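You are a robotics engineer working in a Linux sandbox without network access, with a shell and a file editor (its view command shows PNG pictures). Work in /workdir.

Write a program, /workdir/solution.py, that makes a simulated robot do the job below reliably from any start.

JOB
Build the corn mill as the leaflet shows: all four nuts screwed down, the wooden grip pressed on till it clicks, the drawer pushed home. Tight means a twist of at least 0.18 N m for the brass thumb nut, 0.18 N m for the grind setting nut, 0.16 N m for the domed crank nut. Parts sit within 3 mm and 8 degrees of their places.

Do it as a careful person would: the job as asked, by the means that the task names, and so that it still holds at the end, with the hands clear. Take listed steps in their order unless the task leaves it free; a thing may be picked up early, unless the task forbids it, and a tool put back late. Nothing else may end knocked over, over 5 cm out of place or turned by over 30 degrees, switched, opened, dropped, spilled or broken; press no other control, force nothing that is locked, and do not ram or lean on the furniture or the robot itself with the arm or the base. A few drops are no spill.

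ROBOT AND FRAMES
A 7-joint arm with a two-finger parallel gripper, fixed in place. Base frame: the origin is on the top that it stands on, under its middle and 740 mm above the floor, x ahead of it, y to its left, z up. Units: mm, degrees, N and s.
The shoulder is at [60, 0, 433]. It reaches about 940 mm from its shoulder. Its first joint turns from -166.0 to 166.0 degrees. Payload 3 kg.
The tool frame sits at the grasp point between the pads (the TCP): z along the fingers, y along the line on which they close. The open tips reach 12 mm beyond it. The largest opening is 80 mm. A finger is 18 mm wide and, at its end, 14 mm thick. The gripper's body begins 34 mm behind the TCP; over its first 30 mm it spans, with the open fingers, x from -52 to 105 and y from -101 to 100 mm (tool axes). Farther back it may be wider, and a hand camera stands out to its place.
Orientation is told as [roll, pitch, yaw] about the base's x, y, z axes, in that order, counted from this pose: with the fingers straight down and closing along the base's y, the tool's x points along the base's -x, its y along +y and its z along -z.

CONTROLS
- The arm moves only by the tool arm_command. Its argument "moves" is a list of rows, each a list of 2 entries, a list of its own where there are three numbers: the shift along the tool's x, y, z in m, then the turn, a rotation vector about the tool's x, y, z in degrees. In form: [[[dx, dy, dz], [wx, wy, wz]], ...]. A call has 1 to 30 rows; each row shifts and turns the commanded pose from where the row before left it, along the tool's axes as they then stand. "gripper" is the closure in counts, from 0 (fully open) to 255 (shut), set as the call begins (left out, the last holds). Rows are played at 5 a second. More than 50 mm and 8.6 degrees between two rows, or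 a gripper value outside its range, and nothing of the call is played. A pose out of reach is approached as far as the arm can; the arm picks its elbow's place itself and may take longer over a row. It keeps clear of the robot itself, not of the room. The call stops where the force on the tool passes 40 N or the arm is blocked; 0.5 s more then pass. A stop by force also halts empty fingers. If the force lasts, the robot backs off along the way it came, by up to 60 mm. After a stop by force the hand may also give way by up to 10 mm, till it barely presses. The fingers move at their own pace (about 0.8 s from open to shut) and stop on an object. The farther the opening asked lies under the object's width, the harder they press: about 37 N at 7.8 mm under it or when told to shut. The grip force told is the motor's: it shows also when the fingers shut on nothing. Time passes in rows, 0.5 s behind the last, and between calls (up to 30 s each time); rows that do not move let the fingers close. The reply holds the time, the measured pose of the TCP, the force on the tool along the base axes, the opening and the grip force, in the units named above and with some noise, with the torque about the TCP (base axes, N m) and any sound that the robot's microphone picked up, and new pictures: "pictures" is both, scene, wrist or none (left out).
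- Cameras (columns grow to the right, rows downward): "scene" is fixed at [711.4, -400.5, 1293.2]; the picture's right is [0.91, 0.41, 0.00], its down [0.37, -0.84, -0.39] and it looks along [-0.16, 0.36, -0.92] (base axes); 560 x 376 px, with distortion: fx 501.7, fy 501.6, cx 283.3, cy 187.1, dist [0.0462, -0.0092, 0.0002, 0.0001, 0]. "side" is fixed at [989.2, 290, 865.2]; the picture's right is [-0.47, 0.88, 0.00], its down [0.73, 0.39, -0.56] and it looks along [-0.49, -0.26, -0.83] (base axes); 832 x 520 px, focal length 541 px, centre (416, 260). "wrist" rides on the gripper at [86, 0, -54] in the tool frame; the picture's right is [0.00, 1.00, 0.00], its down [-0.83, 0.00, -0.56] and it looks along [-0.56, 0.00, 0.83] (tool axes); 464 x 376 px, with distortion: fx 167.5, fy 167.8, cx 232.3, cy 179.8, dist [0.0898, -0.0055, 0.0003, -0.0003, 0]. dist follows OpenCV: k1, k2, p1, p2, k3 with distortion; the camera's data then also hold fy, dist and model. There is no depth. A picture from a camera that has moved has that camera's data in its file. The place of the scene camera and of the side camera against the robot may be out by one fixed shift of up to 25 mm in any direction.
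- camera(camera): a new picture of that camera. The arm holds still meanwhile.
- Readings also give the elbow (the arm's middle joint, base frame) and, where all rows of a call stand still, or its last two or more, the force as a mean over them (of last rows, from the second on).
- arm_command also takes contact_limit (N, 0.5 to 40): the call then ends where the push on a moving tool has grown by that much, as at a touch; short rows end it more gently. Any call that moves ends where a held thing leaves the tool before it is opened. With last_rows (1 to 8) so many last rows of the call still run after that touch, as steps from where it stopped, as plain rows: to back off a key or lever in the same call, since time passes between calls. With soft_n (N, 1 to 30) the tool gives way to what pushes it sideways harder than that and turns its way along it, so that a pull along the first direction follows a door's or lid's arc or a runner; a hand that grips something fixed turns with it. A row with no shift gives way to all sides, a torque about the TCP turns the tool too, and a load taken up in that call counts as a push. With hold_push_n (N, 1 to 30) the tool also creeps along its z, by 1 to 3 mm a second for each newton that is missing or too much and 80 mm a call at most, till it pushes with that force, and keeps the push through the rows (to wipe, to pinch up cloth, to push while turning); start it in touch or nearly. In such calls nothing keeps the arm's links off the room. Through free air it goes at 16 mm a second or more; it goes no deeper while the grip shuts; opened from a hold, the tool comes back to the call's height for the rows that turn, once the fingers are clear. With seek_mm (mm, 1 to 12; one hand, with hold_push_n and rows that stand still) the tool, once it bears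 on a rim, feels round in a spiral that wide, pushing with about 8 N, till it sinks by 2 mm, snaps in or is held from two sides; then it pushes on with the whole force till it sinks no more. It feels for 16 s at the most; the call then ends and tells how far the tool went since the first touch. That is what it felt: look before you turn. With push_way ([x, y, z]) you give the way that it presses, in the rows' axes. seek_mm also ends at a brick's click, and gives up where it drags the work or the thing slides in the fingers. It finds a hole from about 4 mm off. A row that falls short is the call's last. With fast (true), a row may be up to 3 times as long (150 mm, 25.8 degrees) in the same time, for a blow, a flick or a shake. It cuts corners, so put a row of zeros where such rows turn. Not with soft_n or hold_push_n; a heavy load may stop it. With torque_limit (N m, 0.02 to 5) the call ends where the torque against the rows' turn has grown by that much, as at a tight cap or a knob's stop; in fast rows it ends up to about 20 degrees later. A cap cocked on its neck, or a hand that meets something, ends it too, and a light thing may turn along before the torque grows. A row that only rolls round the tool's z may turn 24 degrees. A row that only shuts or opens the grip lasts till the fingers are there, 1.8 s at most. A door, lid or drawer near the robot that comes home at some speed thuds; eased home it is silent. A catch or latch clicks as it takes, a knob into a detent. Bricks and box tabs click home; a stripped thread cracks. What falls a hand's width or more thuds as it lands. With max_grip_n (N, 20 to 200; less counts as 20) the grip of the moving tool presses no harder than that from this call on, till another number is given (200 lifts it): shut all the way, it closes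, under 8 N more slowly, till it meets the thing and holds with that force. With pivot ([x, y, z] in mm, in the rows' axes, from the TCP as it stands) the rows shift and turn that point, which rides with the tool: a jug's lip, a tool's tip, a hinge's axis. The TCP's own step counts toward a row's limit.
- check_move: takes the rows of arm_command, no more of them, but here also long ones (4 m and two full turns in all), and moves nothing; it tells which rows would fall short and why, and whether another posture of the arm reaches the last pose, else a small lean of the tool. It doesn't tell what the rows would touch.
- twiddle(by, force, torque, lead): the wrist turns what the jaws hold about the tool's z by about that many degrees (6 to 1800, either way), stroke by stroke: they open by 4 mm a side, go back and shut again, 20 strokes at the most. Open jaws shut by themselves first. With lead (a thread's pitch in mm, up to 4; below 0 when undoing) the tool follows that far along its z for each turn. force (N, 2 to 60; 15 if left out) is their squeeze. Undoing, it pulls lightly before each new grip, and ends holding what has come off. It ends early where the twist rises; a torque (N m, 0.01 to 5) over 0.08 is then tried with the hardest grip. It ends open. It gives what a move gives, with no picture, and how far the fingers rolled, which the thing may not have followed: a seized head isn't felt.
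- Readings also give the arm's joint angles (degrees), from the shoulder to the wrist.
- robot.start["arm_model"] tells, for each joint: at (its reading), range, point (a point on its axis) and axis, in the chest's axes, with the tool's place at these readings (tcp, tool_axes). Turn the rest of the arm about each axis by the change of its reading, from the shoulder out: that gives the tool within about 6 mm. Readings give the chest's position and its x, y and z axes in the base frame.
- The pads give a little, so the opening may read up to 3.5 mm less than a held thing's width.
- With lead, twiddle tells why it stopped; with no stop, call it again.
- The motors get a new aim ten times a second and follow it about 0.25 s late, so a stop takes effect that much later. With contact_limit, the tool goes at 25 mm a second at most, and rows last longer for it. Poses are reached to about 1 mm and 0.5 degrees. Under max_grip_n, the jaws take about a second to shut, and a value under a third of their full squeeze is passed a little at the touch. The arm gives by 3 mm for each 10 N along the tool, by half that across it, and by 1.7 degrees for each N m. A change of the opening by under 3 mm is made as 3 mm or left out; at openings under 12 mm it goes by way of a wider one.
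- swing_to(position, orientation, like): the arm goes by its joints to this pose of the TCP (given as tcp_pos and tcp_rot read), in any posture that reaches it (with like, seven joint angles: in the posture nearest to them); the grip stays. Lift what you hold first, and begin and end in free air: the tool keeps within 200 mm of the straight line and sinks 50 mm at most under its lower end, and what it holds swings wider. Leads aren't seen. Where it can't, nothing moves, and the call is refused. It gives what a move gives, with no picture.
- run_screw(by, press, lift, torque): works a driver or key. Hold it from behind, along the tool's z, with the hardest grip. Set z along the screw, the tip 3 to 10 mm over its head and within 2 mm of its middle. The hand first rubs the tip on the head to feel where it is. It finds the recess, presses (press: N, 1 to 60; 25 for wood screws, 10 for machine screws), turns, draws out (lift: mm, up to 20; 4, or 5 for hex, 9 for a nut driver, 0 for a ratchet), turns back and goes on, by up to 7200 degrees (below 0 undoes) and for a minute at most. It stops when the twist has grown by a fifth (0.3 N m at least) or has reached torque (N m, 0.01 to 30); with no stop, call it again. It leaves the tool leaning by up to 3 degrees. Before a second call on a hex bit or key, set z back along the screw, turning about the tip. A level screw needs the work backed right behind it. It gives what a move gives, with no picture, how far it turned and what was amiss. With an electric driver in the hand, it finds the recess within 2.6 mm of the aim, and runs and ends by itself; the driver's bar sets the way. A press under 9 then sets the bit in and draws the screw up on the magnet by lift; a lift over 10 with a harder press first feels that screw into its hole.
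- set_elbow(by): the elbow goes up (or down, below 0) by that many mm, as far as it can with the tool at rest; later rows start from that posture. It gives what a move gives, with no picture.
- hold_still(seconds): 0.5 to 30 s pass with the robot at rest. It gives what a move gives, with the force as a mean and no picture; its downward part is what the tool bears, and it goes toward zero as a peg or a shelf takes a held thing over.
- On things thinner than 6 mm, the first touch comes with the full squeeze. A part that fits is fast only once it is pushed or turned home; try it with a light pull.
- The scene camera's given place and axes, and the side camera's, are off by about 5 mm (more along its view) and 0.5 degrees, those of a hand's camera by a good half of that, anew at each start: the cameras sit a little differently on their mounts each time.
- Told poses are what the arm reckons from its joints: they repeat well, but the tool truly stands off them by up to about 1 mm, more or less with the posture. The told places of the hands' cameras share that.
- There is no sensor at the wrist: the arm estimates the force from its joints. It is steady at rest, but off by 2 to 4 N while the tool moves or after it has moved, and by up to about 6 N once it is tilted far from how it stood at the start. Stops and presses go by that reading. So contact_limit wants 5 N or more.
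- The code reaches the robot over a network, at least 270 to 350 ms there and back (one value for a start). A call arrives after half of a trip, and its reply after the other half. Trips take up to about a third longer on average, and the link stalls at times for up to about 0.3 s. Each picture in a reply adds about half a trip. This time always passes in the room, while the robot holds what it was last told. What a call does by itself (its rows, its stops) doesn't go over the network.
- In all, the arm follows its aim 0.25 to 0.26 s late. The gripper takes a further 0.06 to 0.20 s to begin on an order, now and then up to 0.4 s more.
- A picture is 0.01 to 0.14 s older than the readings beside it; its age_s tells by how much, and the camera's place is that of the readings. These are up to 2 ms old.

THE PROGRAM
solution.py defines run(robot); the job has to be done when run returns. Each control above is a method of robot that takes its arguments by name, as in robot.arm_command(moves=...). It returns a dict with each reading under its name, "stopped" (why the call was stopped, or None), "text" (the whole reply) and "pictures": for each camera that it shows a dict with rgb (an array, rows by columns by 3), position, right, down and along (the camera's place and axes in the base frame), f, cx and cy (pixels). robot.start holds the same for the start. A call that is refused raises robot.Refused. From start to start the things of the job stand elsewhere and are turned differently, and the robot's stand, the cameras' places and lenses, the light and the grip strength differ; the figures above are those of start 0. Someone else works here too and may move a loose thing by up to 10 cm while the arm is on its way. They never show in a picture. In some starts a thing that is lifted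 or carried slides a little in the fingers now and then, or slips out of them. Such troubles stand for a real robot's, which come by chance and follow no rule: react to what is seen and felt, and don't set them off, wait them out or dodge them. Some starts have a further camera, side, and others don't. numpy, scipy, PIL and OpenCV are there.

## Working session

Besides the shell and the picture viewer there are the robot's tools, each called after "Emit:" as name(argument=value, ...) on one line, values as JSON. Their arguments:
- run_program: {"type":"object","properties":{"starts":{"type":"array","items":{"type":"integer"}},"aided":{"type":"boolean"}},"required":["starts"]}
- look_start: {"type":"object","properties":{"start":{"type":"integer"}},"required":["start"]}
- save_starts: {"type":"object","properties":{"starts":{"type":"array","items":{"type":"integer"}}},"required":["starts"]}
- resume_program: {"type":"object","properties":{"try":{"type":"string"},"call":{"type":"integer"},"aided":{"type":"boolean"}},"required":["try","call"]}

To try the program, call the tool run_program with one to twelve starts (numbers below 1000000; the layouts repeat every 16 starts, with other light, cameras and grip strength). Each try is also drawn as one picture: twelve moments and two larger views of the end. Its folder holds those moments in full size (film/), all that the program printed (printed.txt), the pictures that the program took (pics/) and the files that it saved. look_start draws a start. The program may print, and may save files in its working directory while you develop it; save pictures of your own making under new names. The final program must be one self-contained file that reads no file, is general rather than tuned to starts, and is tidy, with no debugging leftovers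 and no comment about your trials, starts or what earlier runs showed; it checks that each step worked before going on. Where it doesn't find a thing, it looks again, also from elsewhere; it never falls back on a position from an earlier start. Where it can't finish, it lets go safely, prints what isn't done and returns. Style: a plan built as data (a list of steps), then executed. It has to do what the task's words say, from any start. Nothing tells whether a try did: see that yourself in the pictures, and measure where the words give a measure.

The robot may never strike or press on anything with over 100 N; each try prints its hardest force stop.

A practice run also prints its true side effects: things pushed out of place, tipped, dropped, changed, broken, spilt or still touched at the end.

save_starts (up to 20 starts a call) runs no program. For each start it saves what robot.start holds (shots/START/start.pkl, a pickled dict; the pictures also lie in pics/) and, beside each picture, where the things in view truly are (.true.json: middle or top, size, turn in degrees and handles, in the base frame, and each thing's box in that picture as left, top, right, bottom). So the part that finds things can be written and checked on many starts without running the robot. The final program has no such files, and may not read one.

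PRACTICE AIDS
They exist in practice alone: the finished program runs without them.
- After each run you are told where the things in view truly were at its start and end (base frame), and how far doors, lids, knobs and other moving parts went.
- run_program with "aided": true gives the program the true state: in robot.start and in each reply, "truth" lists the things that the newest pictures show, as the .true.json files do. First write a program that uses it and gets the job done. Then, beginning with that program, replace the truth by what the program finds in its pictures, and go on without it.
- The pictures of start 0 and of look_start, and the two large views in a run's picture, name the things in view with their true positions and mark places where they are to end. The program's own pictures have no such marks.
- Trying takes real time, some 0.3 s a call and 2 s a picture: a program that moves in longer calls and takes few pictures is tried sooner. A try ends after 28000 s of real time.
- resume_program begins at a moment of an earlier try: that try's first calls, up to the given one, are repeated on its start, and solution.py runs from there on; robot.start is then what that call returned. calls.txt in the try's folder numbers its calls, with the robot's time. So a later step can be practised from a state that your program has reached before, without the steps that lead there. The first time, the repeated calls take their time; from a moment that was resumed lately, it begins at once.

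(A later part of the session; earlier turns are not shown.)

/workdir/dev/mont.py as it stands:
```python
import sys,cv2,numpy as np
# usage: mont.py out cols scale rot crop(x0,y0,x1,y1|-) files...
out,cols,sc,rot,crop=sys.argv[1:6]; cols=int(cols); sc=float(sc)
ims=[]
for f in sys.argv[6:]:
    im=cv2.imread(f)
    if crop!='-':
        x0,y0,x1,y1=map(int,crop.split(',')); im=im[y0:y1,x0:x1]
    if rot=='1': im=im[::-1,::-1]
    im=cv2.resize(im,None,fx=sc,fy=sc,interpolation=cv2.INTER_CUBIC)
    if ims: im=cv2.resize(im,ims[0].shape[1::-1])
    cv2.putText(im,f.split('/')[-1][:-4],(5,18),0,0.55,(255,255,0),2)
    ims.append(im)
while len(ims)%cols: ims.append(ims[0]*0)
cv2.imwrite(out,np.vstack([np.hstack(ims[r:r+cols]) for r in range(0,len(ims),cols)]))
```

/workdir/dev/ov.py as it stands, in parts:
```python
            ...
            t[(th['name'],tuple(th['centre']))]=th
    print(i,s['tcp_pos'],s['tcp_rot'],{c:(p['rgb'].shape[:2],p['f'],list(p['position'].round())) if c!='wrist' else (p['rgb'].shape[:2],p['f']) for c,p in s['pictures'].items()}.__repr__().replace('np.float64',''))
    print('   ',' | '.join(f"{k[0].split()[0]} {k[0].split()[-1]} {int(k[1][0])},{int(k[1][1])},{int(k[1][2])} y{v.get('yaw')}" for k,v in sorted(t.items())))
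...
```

```bash
cd /workdir; cut -c1-260 runs/004_start5/printed.txt | head -95
```

```text
1 go t 2.5 [574.3, -124.2, 300.4] [-0.1, -0.1, 0.0] err [0.3 0.8 0.4] [-0.1 -0.1 -0. ] F [-3.4, 1.2, -1.6] M [-0.15, -0.47, -0.01] w 80.0 0.2 
2 still t 4.3 [573.6, -125.4, 300.1] [-0.1, -0.1, 0.0] err [-0.4 -0.4  0.1] [-0.1 -0.1 -0. ] F [-3.3, 1.2, -1.9] M [-0.14, -0.48, 0.06] w 80.0 0.0 
     > mean force: [-3.41, 1.23, -1.63]
3 still t 5.3 [573.7, -125.4, 300.2] [-0.1, -0.1, 0.0] err [-0.3 -0.4  0.2] [-0.1 -0.1 -0. ] F [-3.2, 1.2, -1.9] M [-0.14, -0.47, 0.06] w 80.0 0.1 
     > mean force: [-3.26, 1.21, -1.94]
4 small t 6.4 [573.7, -125.3, 300.2] [-0.1, -0.1, 0.0] err [-0.6 -0.3  0.2] [-0.1 -0.1 -0. ] F [-3.2, 1.2, -1.9] M [-0.14, -0.47, 0.04] w 80.0 0.1 
5 small t 7.5 [575.2, -124.8, 300.1] [-0.1, -0.1, 0.0] err [0.6 0.2 0.1] [-0.1 -0.1 -0. ] F [-3.7, 1.8, -2.2] M [-0.19, -0.43, -0.03] w 80.0 0.1 
6 small t 8.5 [575.0, -124.9, 300.0] [-0.1, -0.1, 0.0] err [0.1 0.1 0. ] [-0.1 -0.1 -0. ] F [-3.7, 1.7, -2.2] M [-0.18, -0.43, -0.03] w 80.0 0.0 
7 small t 9.6 [573.6, -125.2, 300.1] [-0.1, -0.1, 0.0] err [-0.3 -0.2  0.1] [-0.1 -0.1 -0. ] F [-4.0, 1.7, -2.9] M [-0.2, -0.59, 0.01] w 80.0 0.0 
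8 small t 10.6 [573.8, -125.1, 300.2] [-0.1, -0.1, 0.0] err [-0.2 -0.1  0.2] [-0.1 -0.1 -0. ] F [-4.0, 1.7, -2.9] M [-0.19, -0.58, 0.0] w 80.0 0.0 
9 hold t 13.4 [573.8, -125.2, 300.2] [-0.1, -0.1, 0.0] err [-0.2 -0.2  0.2] [-0.1 -0.1 -0. ] F [-4.0, 1.7, -2.9] M [-0.2, -0.58, 0.0] w 80.0 0.0 
     > mean force: [-4.06, 1.72, -2.87]
10 go t 17.9 [574.1, -124.9, 222.2] [-0.1, 0.0, -120.2] err [0.1 0.1 0.2] [ 0.1  0.1 -0.2] F [-0.9, -1.5, -0.2] M [0.22, -0.16, 0.27] w 80.0 0.0 
12 go t 20.3 [574.2, -125.2, 222.4] [-0.1, -0.1, -90.0] err [ 0.2 -0.2  0.4] [-0.1  0.1 -0. ] F [-1.7, -0.8, -2.8] M [0.12, -0.21, 0.13] w 80.0 0.2 
14 go t 23.1 [573.8, -125.2, 222.6] [0.2, 0.0, -44.9] err [-0.2 -0.2  0.6] [ 0.1 -0.1  0.1] F [-3.3, 0.2, -2.7] M [0.01, -0.42, 0.08] w 80.0 0.1 
16 go t 25.9 [574.1, -124.9, 222.2] [0.0, 0.1, 0.1] err [0.1 0.1 0.2] [-0.   0.1  0.1] F [-1.4, 0.9, -0.7] M [-0.14, -0.24, 0.02] w 80.0 0.0 
18 go t 28.7 [574.1, -125.1, 222.2] [0.0, -0.1, 45.2] err [ 0.1 -0.1  0.2] [ 0.1 -0.1  0.2] F [-3.0, 2.2, -1.7] M [-0.16, -0.5, 0.1] w 80.0 0.1 
20 go t 31.4 [574.2, -125.2, 222.4] [0.0, 0.1, 90.2] err [ 0.2 -0.2  0.4] [-0.1 -0.   0.2] F [-2.9, 0.5, -1.0] M [0.0, -0.43, -0.06] w 80.0 0.1 
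22 go t 34.3 [573.9, -125.3, 222.1] [0.2, -0.2, 135.1] err [-0.1 -0.3  0.1] [-0.   0.3  0.1] F [-0.7, 0.6, 0.8] M [-0.06, -0.15, 0.14] w 80.0 0.1 
24 go t 37.1 [574.1, -125.3, 222.7] [-0.1, 0.0, -179.9] err [ 0.1 -0.3  0.7] [0.1 0.  0.1] F [-1.5, -0.4, -1.7] M [0.13, -0.21, 0.07] w 80.0 0.0 
26 go t 38.9 [573.9, -124.4, 290.5] [-0.1, 0.0, 180.0] err [-0.1  0.6  0.5] [ 0.1 -0.   0. ] F [-4.2, -0.2, -0.3] M [0.06, -0.58, 0.06] w 80.0 0.0 
28 go t 42.9 [574.5, -125.2, 290.3] [0.2, 0.0, 89.9] err [ 0.5 -0.2  0.3] [ 0.   0.2 -0.1] F [-2.3, 0.3, -2.4] M [0.12, -0.43, 0.21] w 80.0 0.1 
30 go t 46.9 [574.3, -124.8, 290.4] [-0.1, 0.0, 0.0] err [0.3 0.2 0.4] [-0.1  0.   0. ] F [-1.6, 0.2, -0.5] M [-0.06, -0.3, 0.05] w 80.0 0.1 
32 go t 51.0 [574.1, -125.2, 290.6] [0.1, -0.1, -90.0] err [ 0.1 -0.2  0.6] [-0.1 -0.1  0. ] F [-3.5, -0.5, -3.3] M [0.09, -0.53, 0.21] w 80.0 0.1 
34 go t 52.8 [573.7, -44.9, 290.8] [0.1, -0.3, -90.0] err [-0.3  0.1  0.8] [-0.3 -0.1  0. ] F [-1.8, 0.7, -1.7] M [-0.03, -0.46, 0.12] w 80.0 0.0 
35 go t 54.4 [574.5, -45.2, 130.6] [0.1, 0.0, -89.9] err [ 0.5 -0.2  0.6] [ 0.  -0.1  0.1] F [-0.3, -0.3, -2.9] M [0.2, -0.14, 0.04] w 80.0 0.0 
37 go t 56.3 [573.8, 4.5, 70.6] [0.0, -9.9, -89.7] err [-0.2 -0.5  0.6] [0.1 0.  0.3] F [-3.8, -0.2, -2.2] M [-0.02, -0.4, 0.08] w 80.0 0.0 
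39 go t 58.3 [573.8, -15.6, 150.8] [0.0, 0.0, -89.8] err [-0.2 -0.6  0.8] [0.  0.  0.2] F [-2.8, 1.2, -1.1] M [-0.12, -0.45, -0.04] w 80.0 0.1 
40 go t 59.8 [654.4, -100.1, 165.7] [-0.3, 0.1, -89.8] err [ 0.4 -0.1  0.7] [0.1 0.3 0.2] F [-2.6, 1.2, 0.3] M [0.01, -0.34, 0.17] w 80.0 0.1 
42 go t 61.5 [654.2, -44.9, 165.3] [-0.1, -0.2, -89.9] err [0.2 0.1 0.3] [-0.2  0.1  0.1] F [-2.8, 0.7, -2.1] M [-0.18, -0.35, 0.04] w 80.0 0.1 
43 go t 63.4 [493.8, -44.8, 165.2] [0.0, 0.0, -89.8] err [-0.2  0.2  0.2] [0.  0.  0.2] F [-1.5, 0.7, -2.3] M [-0.01, -0.31, 0.0] w 80.0 0.0 
44 go t 64.6 [493.7, -100.6, 165.1] [-0.1, 0.0, -89.8] err [-0.3 -0.6  0.1] [-0.   0.1  0.2] F [-2.3, 0.1, -0.8] M [0.01, -0.33, 0.05] w 80.0 0.0 
46 go t 66.6 [493.9, -75.1, 280.6] [0.0, -0.2, -89.8] err [-0.1 -0.1  0.6] [-0.2 -0.   0.2] F [-2.3, 0.3, -2.9] M [-0.04, -0.31, 0.09] w 80.0 0.2 
47 go t 68.0 [400.0, -40.2, 280.0] [0.1, -0.2, -89.9] err [ 0.  -0.2  0. ] [-0.2 -0.1  0.1] F [-2.0, 0.5, -1.8] M [-0.16, -0.31, 0.01] w 80.0 0.1 
48 go t 69.7 [412.0, -75.6, 130.0] [-0.2, 0.0, -89.8] err [ 0.  -0.6  0. ] [-0.   0.2  0.2] F [-4.0, -0.5, -0.6] M [0.15, -0.53, 0.24] w 80.0 0.0 
50 go t 73.6 [412.1, -76.0, 110.3] [-0.2, 0.1, 0.1] err [ 0.1 -1.   0.3] [-0.2  0.1  0.1] F [-1.6, -0.7, -1.3] M [0.15, -0.36, 0.09] w 80.0 0.1 
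52 go t 77.6 [411.9, -75.6, 130.0] [-0.2, 0.3, 90.4] err [-0.1 -0.6  0. ] [-0.3 -0.2  0.4] F [-2.1, -0.4, -2.5] M [0.21, -0.25, 0.07] w 80.0 0.0 
54 go t 81.6 [411.8, -75.5, 170.7] [0.2, -0.2, 0.2] err [-0.2 -0.5  0.7] [ 0.2 -0.2  0.2] F [-2.2, 0.8, -2.2] M [-0.15, -0.33, 0.04] w 80.0 0.0 
55 go t 85.5 [342.1, -70.4, 110.6] [0.1, -0.1, -89.9] err [ 0.1 -0.4  0.6] [-0.1 -0.1  0.1] F [-2.7, 0.7, -2.9] M [0.07, -0.38, 0.18] w 80.0 0.1 
57 go t 89.5 [342.1, -70.2, 110.7] [0.0, 0.1, 0.4] err [ 0.1 -0.2  0.7] [-0.   0.1  0.4] F [-2.4, -0.3, -2.2] M [-0.05, -0.52, 0.13] w 80.0 0.0 
59 go t 93.5 [342.1, -70.6, 110.6] [-0.1, 0.3, 90.0] err [ 0.1 -0.6  0.6] [-0.3 -0.1  0. ] F [-1.1, -0.2, -1.9] M [-0.01, -0.11, 0.19] w 80.0 0.1 
61 go t 98.0 [342.0, -71.1, 170.8] [0.0, -0.3, 0.2] err [ 0.  -1.1  0.8] [ 0.  -0.3  0.2] F [-1.9, 0.8, -3.1] M [0.06, -0.25, 0.04] w 80.0 0.2 
62 go t 99.0 [340.1, -70.9, 168.1] [0.1, -0.2, -3.8] err [50.1 -0.9 58.1] [-0.1 -0.2 86.2] F [-2.1, 1.7, -2.5] M [-0.11, -0.32, -0.01] w 80.0 0.0 
     > out of reach, approached as far as the arm can: row 1 (row 1: the arm would meet the robot's body; short by 3.0 mm and 3.0 degrees)
64 go t 101.4 [339.9, -71.0, 168.0] [0.1, -0.3, 12.2] err [0. 0. 0.] [0. 0. 0.] F [-1.3, 1.4, -0.7] M [-0.04, -0.23, 0.02] w 80.0 0.0 stopped in row 4: the arm was blocked (arm near the robot's body); the commanded pose is now the measured one
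     > stopped in row 4: the arm was blocked (arm near the robot's body); the commanded pose is now the measured one
66 go t 103.0 [339.9, -71.0, 168.0] [0.1, -0.3, 12.2] err [49.9 -1.  58. ] [  0.3  -0.1 -77.8] F [-1.3, 1.5, -0.7] M [-0.05, -0.24, 0.03] w 80.0 0.0 
     > out of reach, approached as far as the arm can: row 1 (row 1: the arm would meet the robot's body; short by 6.0 mm and 6.0 degrees)
68 go t 107.0 [339.7, -71.0, 228.4] [0.2, 0.2, -77.9] err [49.7 -1.  58.4] [  0.3   0.  -77.9] F [-2.2, 0.9, -1.5] M [-0.03, -0.32, -0.06] w 80.0 0.0 
69 go t 110.4 [466.9, -94.3, 168.7] [-0.2, 0.3, -168.0] err [ 126.9 -143.3   58.7] [  0.4  -0.  -78. ] F [-1.7, 1.0, -1.8] M [-0.07, -0.29, 0.09] w 80.0 0.1 
71 go t 114.4 [467.1, -94.3, 168.9] [0.2, 0.3, -77.8] err [ 127.1 -143.3   58.9] [  0.4   0.1 -77.8] F [-2.7, -1.5, -2.2] M [0.18, -0.38, 0.07] w 80.0 0.1 
73 go t 118.5 [466.9, -94.6, 168.8] [-0.1, -0.5, 12.3] err [ 126.9 -143.6   58.8] [  0.4  -0.4 -77.7] F [-1.8, 0.6, -1.8] M [-0.06, -0.31, 0.03] w 80.0 0.1 
75 go t 122.5 [466.9, -94.5, 228.7] [0.5, 0.1, -77.9] err [ 126.9 -143.5   58.7] [  0.5  -0.3 -77.9] F [-2.3, 0.3, -2.0] M [-0.15, -0.22, 0.1] w 80.0 0.1 
76 go t 124.2 [469.9, -155.3, 339.0] [0.5, 0.2, -77.6] err [  69.9 -195.3   59. ] [  0.6  -0.2 -77.6] F [-2.9, 0.2, -2.5] M [-0.01, -0.52, -0.03] w 80.0 0.1 
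77 go t 127.7 [511.9, -535.2, 337.1] [0.1, 0.3, -77.6] err [-268.1 -535.2   57.1] [  0.3   0.2 -77.6] F [-0.9, 0.2, -3.5] M [-0.09, -0.07, 0.12] w 80.0 0.0 
78 go t 131.1 [507.8, -539.5, 167.9] [-0.2, 0.3, -167.6] err [-275.2 -534.5   57.9] [  0.4  -0.  -77.6] F [-1.0, 1.1, -2.7] M [-0.05, -0.23, 0.2] w 80.0 0.0 
80 go t 135.2 [508.7, -538.6, 166.8] [0.1, 0.1, -77.5] err [-274.3 -533.6   56.8] [  0.2   0.  -77.5] F [-0.6, 1.2, -3.0] M [-0.18, -0.03, 0.03] w 80.0 0.2 
82 go t 139.2 [508.8, -538.5, 167.2] [0.1, 0.0, 12.5] err [-274.2 -533.5   57.2] [  0.1   0.1 -77.5] F [-1.7, 0.2, -1.7] M [0.06, -0.11, 0.03] w 80.0 0.0 
84 go t 143.3 [508.2, -538.6, 186.6] [0.5, 0.1, -78.0] err [-274.8 -533.6   56.6] [  0.5  -0.3 -78. ] F [-4.2, 0.6, -0.9] M [-0.04, -0.72, 0.11] w 80.0 0.1 
85 go t 146.4 [427.7, -585.0, 171.8] [0.3, 0.3, -146.7] err [0. 0. 0.] [0. 0. 0.] F [-2.4, -0.3, 0.9] M [0.06, -0.15, 0.18] w 80.0 0.1 stopped in row 12: the force on the tool passed its limit at 40 N (the readings are from after the stop); the commanded pose 
     > stopped in row 12: the force on the tool passed its limit at 40 N (the readings are from after the stop); the commanded pose is now the measured one
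87 go t 150.1 [617.6, -363.3, 145.1] [0.2, 0.4, -76.1] err [0. 0. 0.] [0. 0. 0.] F [-1.3, -2.7, -1.3] M [0.33, -0.28, 0.07] w 80.0 0.1 stopped in row 12: the arm was blocked (forearm on something outside); the commanded pose is now the measured one
     > the forearm leant on something, up to 18 N
     > stopped in row 12: the arm was blocked (forearm on something outside); the commanded pose is now the measured one
89 go t 151.8 [623.2, -358.8, 145.0] [0.2, 0.5, -72.2] err [0. 0. 0.] [0. 0. 0.] F [-1.7, 0.0, -1.6] M [-0.04, -0.36, -0.02] w 80.0 0.1 stopped in row 2: the arm was blocked; the commanded pose is now the measured one
     > the forearm leant on something, up to 13 N
     > stopped in row 2: the arm was blocked; the commanded pose is now the measured one
91 go t 154.6 [721.3, -241.4, 140.3] [1.9, -0.2, -36.4] err [0. 0. 0.] [0. 0. 0.] F [-1.6, -0.2, -2.9] M [0.19, -0.22, 0.1] w 80.0 0.1 stopped in row 7: the force on the tool passed its limit at 45 N (the readings are from after the stop); the commanded pose i
     > the forearm leant on something, up to 8 N
     > stopped in row 7: the force on the tool passed its limit at 45 N (the readings are from after the stop); the commanded pose is now the measured one
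92 go t 157.0 [835.8, 11.3, 121.3] [1.8, -0.7, -89.5] err [ 5.8 -1.7 11.3] [-0.7 -1.8  0.5] F [0.2, -3.3, 13.4] M [-0.36, -1.23, 0.54] w 79.8 0.1 
94 go t 161.0 [830.7, 12.1, 109.2] [0.1, 0.1, 0.1] err [ 0.7 -0.9 -0.8] [0.1 0.1 0.1] F [-1.6, 3.0, 1.3] M [-0.19, -0.37, 0.19] w 80.0 0.0 
96 go t 165.0 [830.8, 11.3, 110.5] [0.4, -0.1, 89.7] err [ 0.8 -1.7  0.5] [ 0.1  0.4 -0.3] F [0.6, 2.0, 1.5] M [0.09, -0.07, -0.3] w 79.5 0.0 
98 go t 169.1 [830.9, 12.2, 128.9] [0.0, 0.1, -0.2] err [ 0.9 -0.8 -1.1] [ 0.   0.1 -0.2] F [-2.7, -0.3, -1.9] M [0.06, -0.36, 0.0] w 80.0 0.0 
99 go t 170.5 [780.1, 58.7, 198.4] [-0.1, 0.1, -0.2] err [ 0.1 -1.3 -1.6] [-0.1  0.1 -0.2] F [-1.0, -1.0, -3.4] M [-0.08, -0.2, 0.02] w 80.0 0.1 
100 grip t 172.4 [780.5, 59.0, 198.3] [0.0, 0.2, -0.2] err [ 0.5 -1.  -1.7] [ 0.   0.2 -0.2] F [-1.2, -0.9, -3.5] M [-0.07, -0.28, 0.08] w 0.0 18.2 
     > mean force: [-1.16, -0.91, -3.48]
102 grip t 174.2 [780.5, 59.0, 198.3] [0.0, 0.2, -0.2] err [ 0.5 -1.  -1.7] [ 0.   0.2 -0.2] F [-1.1, -0.9, -3.5] M [-0.08, -0.27, 0.08] w 17.1 0.0 
     > mean force: [-1.16, -0.9, -3.47]
104 grip t 175.9 [780.5, 59.0, 198.3] [0.0, 0.2, -0.2] err [ 0.5 -1.  -1.7] [ 0.   0.2 -0.2] F [-1.2, -0.9, -3.5] M [-0.08, -0.28, 0.08] w 40.0 0.2 
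     > mean force: [-1.17, -0.9, -3.45]
```

View /workdir/runs/004_start5/film.png

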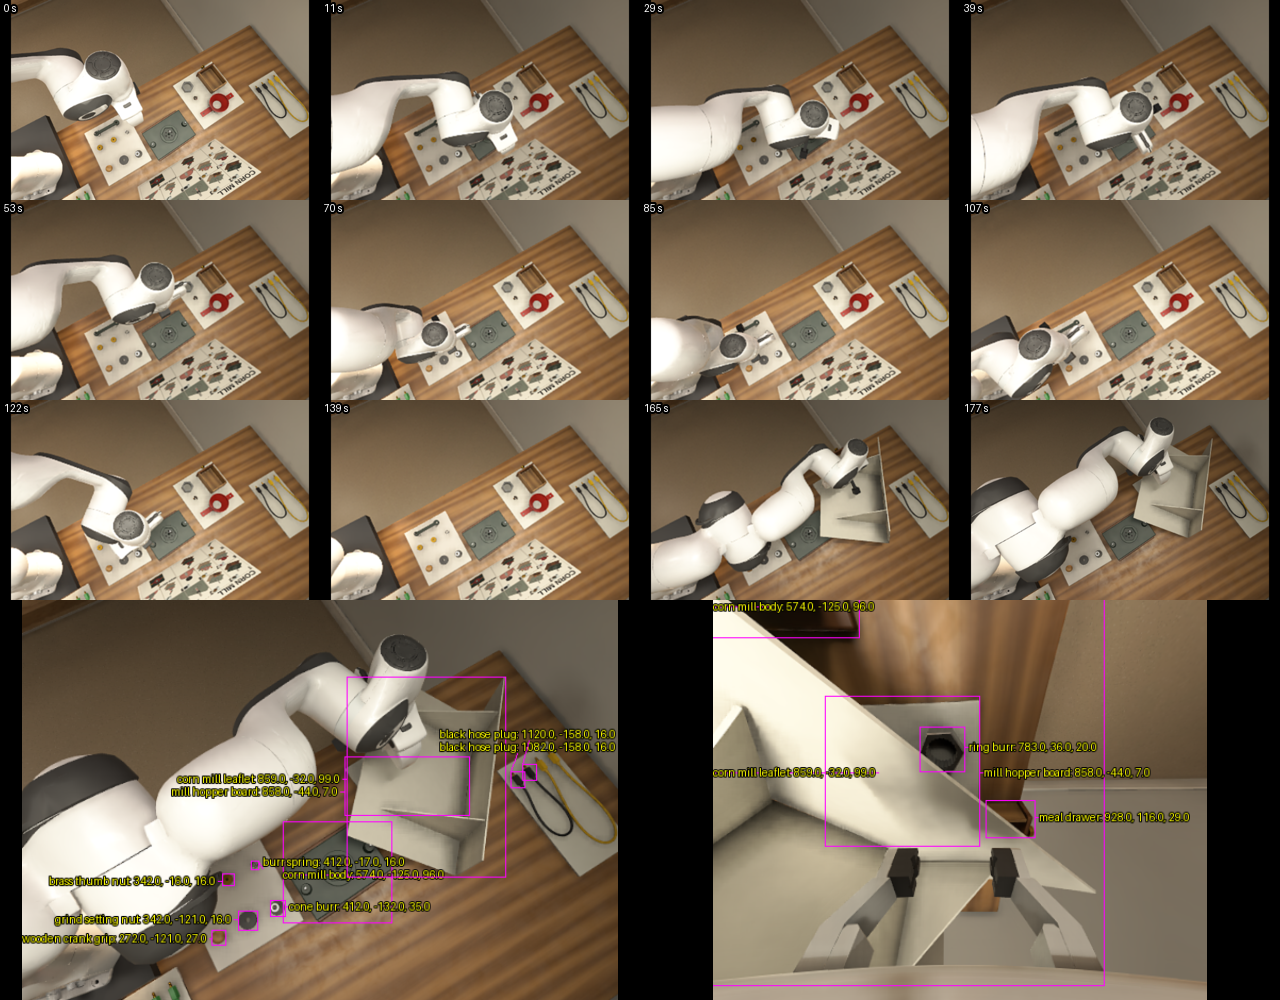

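```bash
cd /workdir
P=runs/004_start5/pics; ls $P | grep png | tr '\n' ' '; python3 - <<'E'
import pickle
L=pickle.load(open('/workdir/runs/004_start5/log.pkl','rb'))
print(len(L)); print([ (i,t) for i,(t,r,l) in enumerate(L) if r.get('pictures')])
print(L[10][1]['text'])
E
```

```text
000_scene.png 000_side.png 000_wrist.png 014_wrist.png 016_wrist.png 019_wrist.png 021_wrist.png 024_wrist.png 026_wrist.png 029_wrist.png 031_wrist.png 033_wrist.png 036_wrist.png 039_wrist.png 041_wrist.png 045_wrist.png 047_wrist.png 051_wrist.png 056_wrist.png 061_wrist.png 063_wrist.png 066_wrist.png 070_wrist.png 072_wrist.png 075_wrist.png 079_wrist.png 081_wrist.png 083_wrist.png 087_wrist.png 090_wrist.png 092_wrist.png 099_wrist.png 101_wrist.png 104_wrist.png 107_wrist.png 110_wrist.png 112_wrist.png 116_wrist.png 118_wrist.png 121_wrist.png 125_wrist.png 128_wrist.png 130_wrist.png 105
[(10, 'body'), (12, 'body'), (14, 'body'), (16, 'body'), (18, 'body'), (20, 'body'), (22, 'body'), (24, 'body'), (26, 'body'), (28, 'body'), (30, 'body'), (32, 'body'), (35, 'body'), (37, 'body'), (40, 'body'), (44, 'body'), (48, 'left'), (50, 'left'), (52, 'left'), (55, 'left'), (57, 'left'), (59, 'left'), (62, 'left'), (64, 'left'), (66, 'left'), (69, 'left'), (71, 'left'), (73, 'left'), (78, 'right'), (80, 'right'), (82, 'right'), (85, 'right'), (87, 'right'), (89, 'right'), (92, 'right'), (94, 'right'), (96, 'right'), (100, 'fingers'), (102, 'fingers'), (104, 'fingers')]
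taken
```

```bash
cd /workdir; cat > dev/crop.py <<'E'
import cv2,numpy as np
def crop(im,x0,y0,x1,y1,sc,gamma=0.7):
    c=cv2.resize(im[y0:y1,x0:x1],None,fx=sc,fy=sc,interpolation=cv2.INTER_CUBIC)
    c=(255*(c/255.)**gamma).astype(np.uint8).copy()
    for x in range((x0+9)//10*10,x1,10):
        X=int((x-x0+.5)*sc); cv2.line(c,(X,0),(X,6),(0,255,255),1)
        if x%20==0: cv2.putText(c,str(x),(X-12,18),0,0.4,(0,255,255),1)
    for y in range((y0+9)//10*10,y1,10):
        Y=int((y-y0+.5)*sc); cv2.line(c,(0,Y),(6,Y),(0,255,255),1)
        if y%20==0: cv2.putText(c,str(y),(8,Y+4),0,0.4,(0,255,255),1)
    return c
E
python3 - <<'E'
import sys; sys.path.insert(0,'/workdir/dev')
from crop import *
P='/workdir/runs/004_start5/pics/'
a=crop(cv2.imread(P+'045_wrist.png'),110,110,360,360,3.2)
b=crop(cv2.imread(P+'047_wrist.png'),110,10,360,260,3.2)
cv2.imwrite('/workdir/dev/t.png',np.hstack([a,b]))
a=crop(cv2.imread(P+'045_wrist.png'),130,90,330,350,4)
cv2.imwrite('/workdir/dev/t2.png',a)
E
python3 dev/mont.py dev/t.png 3 1.4 1 - runs/004_start5/pics/{016,024,045,047,051,056}_wrist.png
```

```text
(no output)
```

View /workdir/dev/t.png

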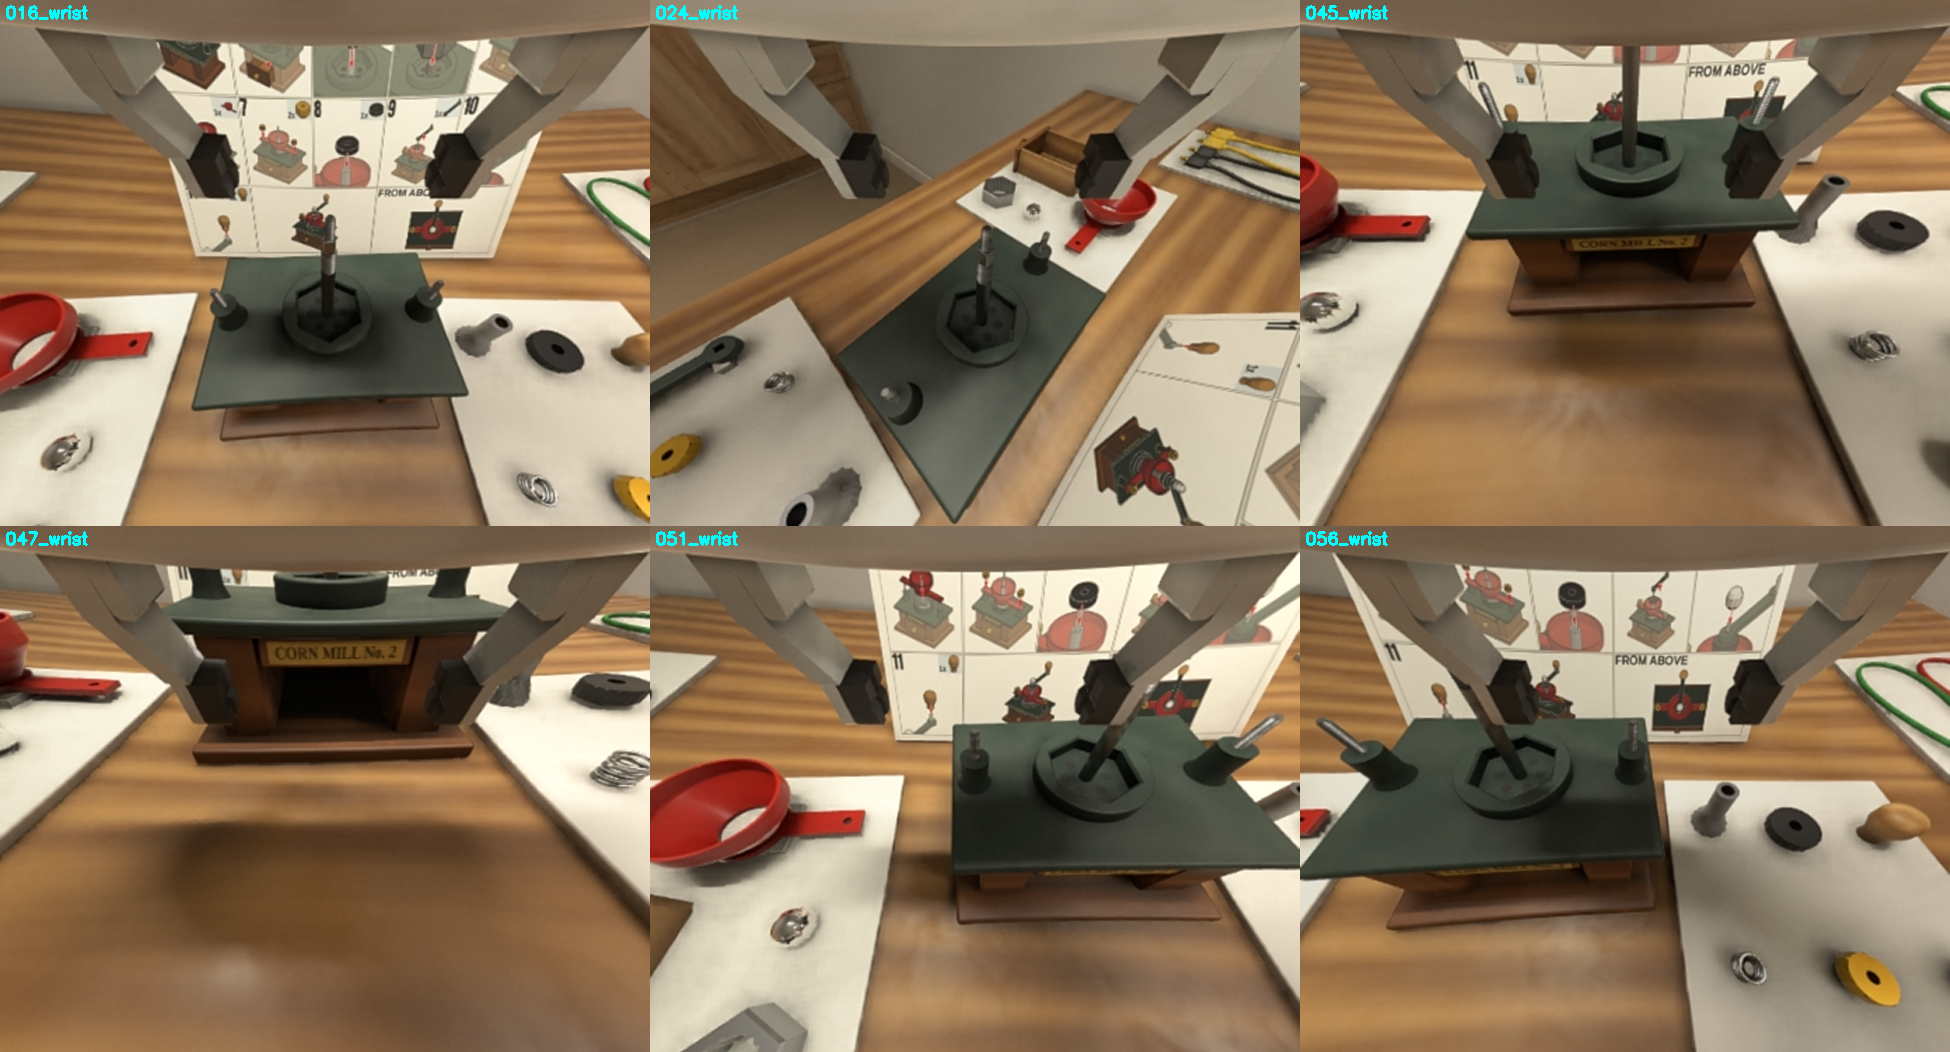

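```bash
cd /workdir; cat > dev/util.py <<'E'
import cv2,numpy as np,json,pickle
def load(path):
    d=json.load(open(path[:-4]+'.json')); d['rgb']=cv2.imread(path)[...,::-1].copy()
    for k in ('position','right','down','along'): d[k]=np.array(d[k],float)
    return d
def proj(pic,P):
    Q=(P-pic['position'])@np.array([pic['right'],pic['down'],pic['along']]).T
    x,y=Q[...,0]/Q[...,2],Q[...,1]/Q[...,2]
    k1,k2,p1,p2,k3=pic.get('dist',[0]*5); r2=x*x+y*y; g=1+r2*(k1+r2*(k2+r2*k3))
    return np.stack([pic['f']*(x*g+2*p1*x*y+p2*(r2+2*x*x))+pic['cx'],pic.get('fy',pic['f'])*(y*g+p1*(r2+2*y*y)+2*p2*x*y)+pic['cy']],-1)
def frame(x,y,yaw,z=0):
    c,s=np.cos(np.radians(yaw)),np.sin(np.radians(yaw)); T=np.eye(4); T[:2,:2]=[[c,-s],[s,c]]; T[:3,3]=x,y,z; return T
def rect(pic,T,ax,val,ur,vr,sc=4,gamma=.6,grid=10,pj=None):
    """plane ax=val in frame T; u,v the remaining axes; v up"""
    u=np.arange(ur[0],ur[1],1/sc); v=np.arange(vr[1],vr[0],-1/sc); U,V=np.meshgrid(u,v)
    c=[U,V]; c.insert(ax,U*0+val); P=np.stack(c,-1)@T[:3,:3].T+T[:3,3]
    uv=(proj(pic,P) if pj is None else pj(P.reshape(-1,3)).reshape(*U.shape,2)).astype(np.float32)
    im=cv2.remap(pic['rgb'][...,::-1],uv[...,0],uv[...,1],cv2.INTER_CUBIC)
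    im=(255*(im/255.)**gamma).astype(np.uint8).copy()
    for a in range(int(np.ceil(ur[0]/grid))*grid,int(ur[1]),grid):
        X=int(round((a-ur[0])*sc)); cv2.putText(im,str(a),(X-10,12),0,.35,(0,255,255),1)
        for b in range(int(np.ceil(vr[0]/grid))*grid,int(vr[1])+1,grid):
            Y=int(round((vr[1]-b)*sc)); cv2.circle(im,(X,Y),1,(255,255,0),-1)
    for b in range(int(np.ceil(vr[0]/grid))*grid,int(vr[1]),grid):
        cv2.putText(im,str(b),(1,int(round((vr[1]-b)*sc))+4),0,.35,(0,255,255),1)
    return im
def stack(ims,ax=1):
    n=max(i.shape[1-ax] for i in ims)
    ims=[np.pad(i,((0,n-i.shape[0]),(0,4),(0,0)) if ax else ((0,4),(0,n-i.shape[1]),(0,0))) for i in ims]
    return np.concatenate(ims,ax)
E
python3 - <<'E'
import sys; sys.path.insert(0,'/workdir/dev')
from util import *
P='/workdir/runs/004_start5/pics/'; P3='/workdir/runs/003_start5/pics/'
T=frame(574,-125,-177)
a=rect(load(P3+'040_wrist.png'),T,1,0,(-105,105),(70,200))
b=rect(load(P+'047_wrist.png'),T,1,-60,(-105,105),(-10,100))
c=rect(load(P3+'046_wrist.png'),T,2,85,(-110,110),(-80,80))
d=rect(load(P+'016_wrist.png'),T,2,85,(-110,110),(-80,80))
cv2.imwrite('/workdir/dev/t.png',stack([stack([a,b]),stack([c,d])],0))
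E
```

```text
(no output)
```

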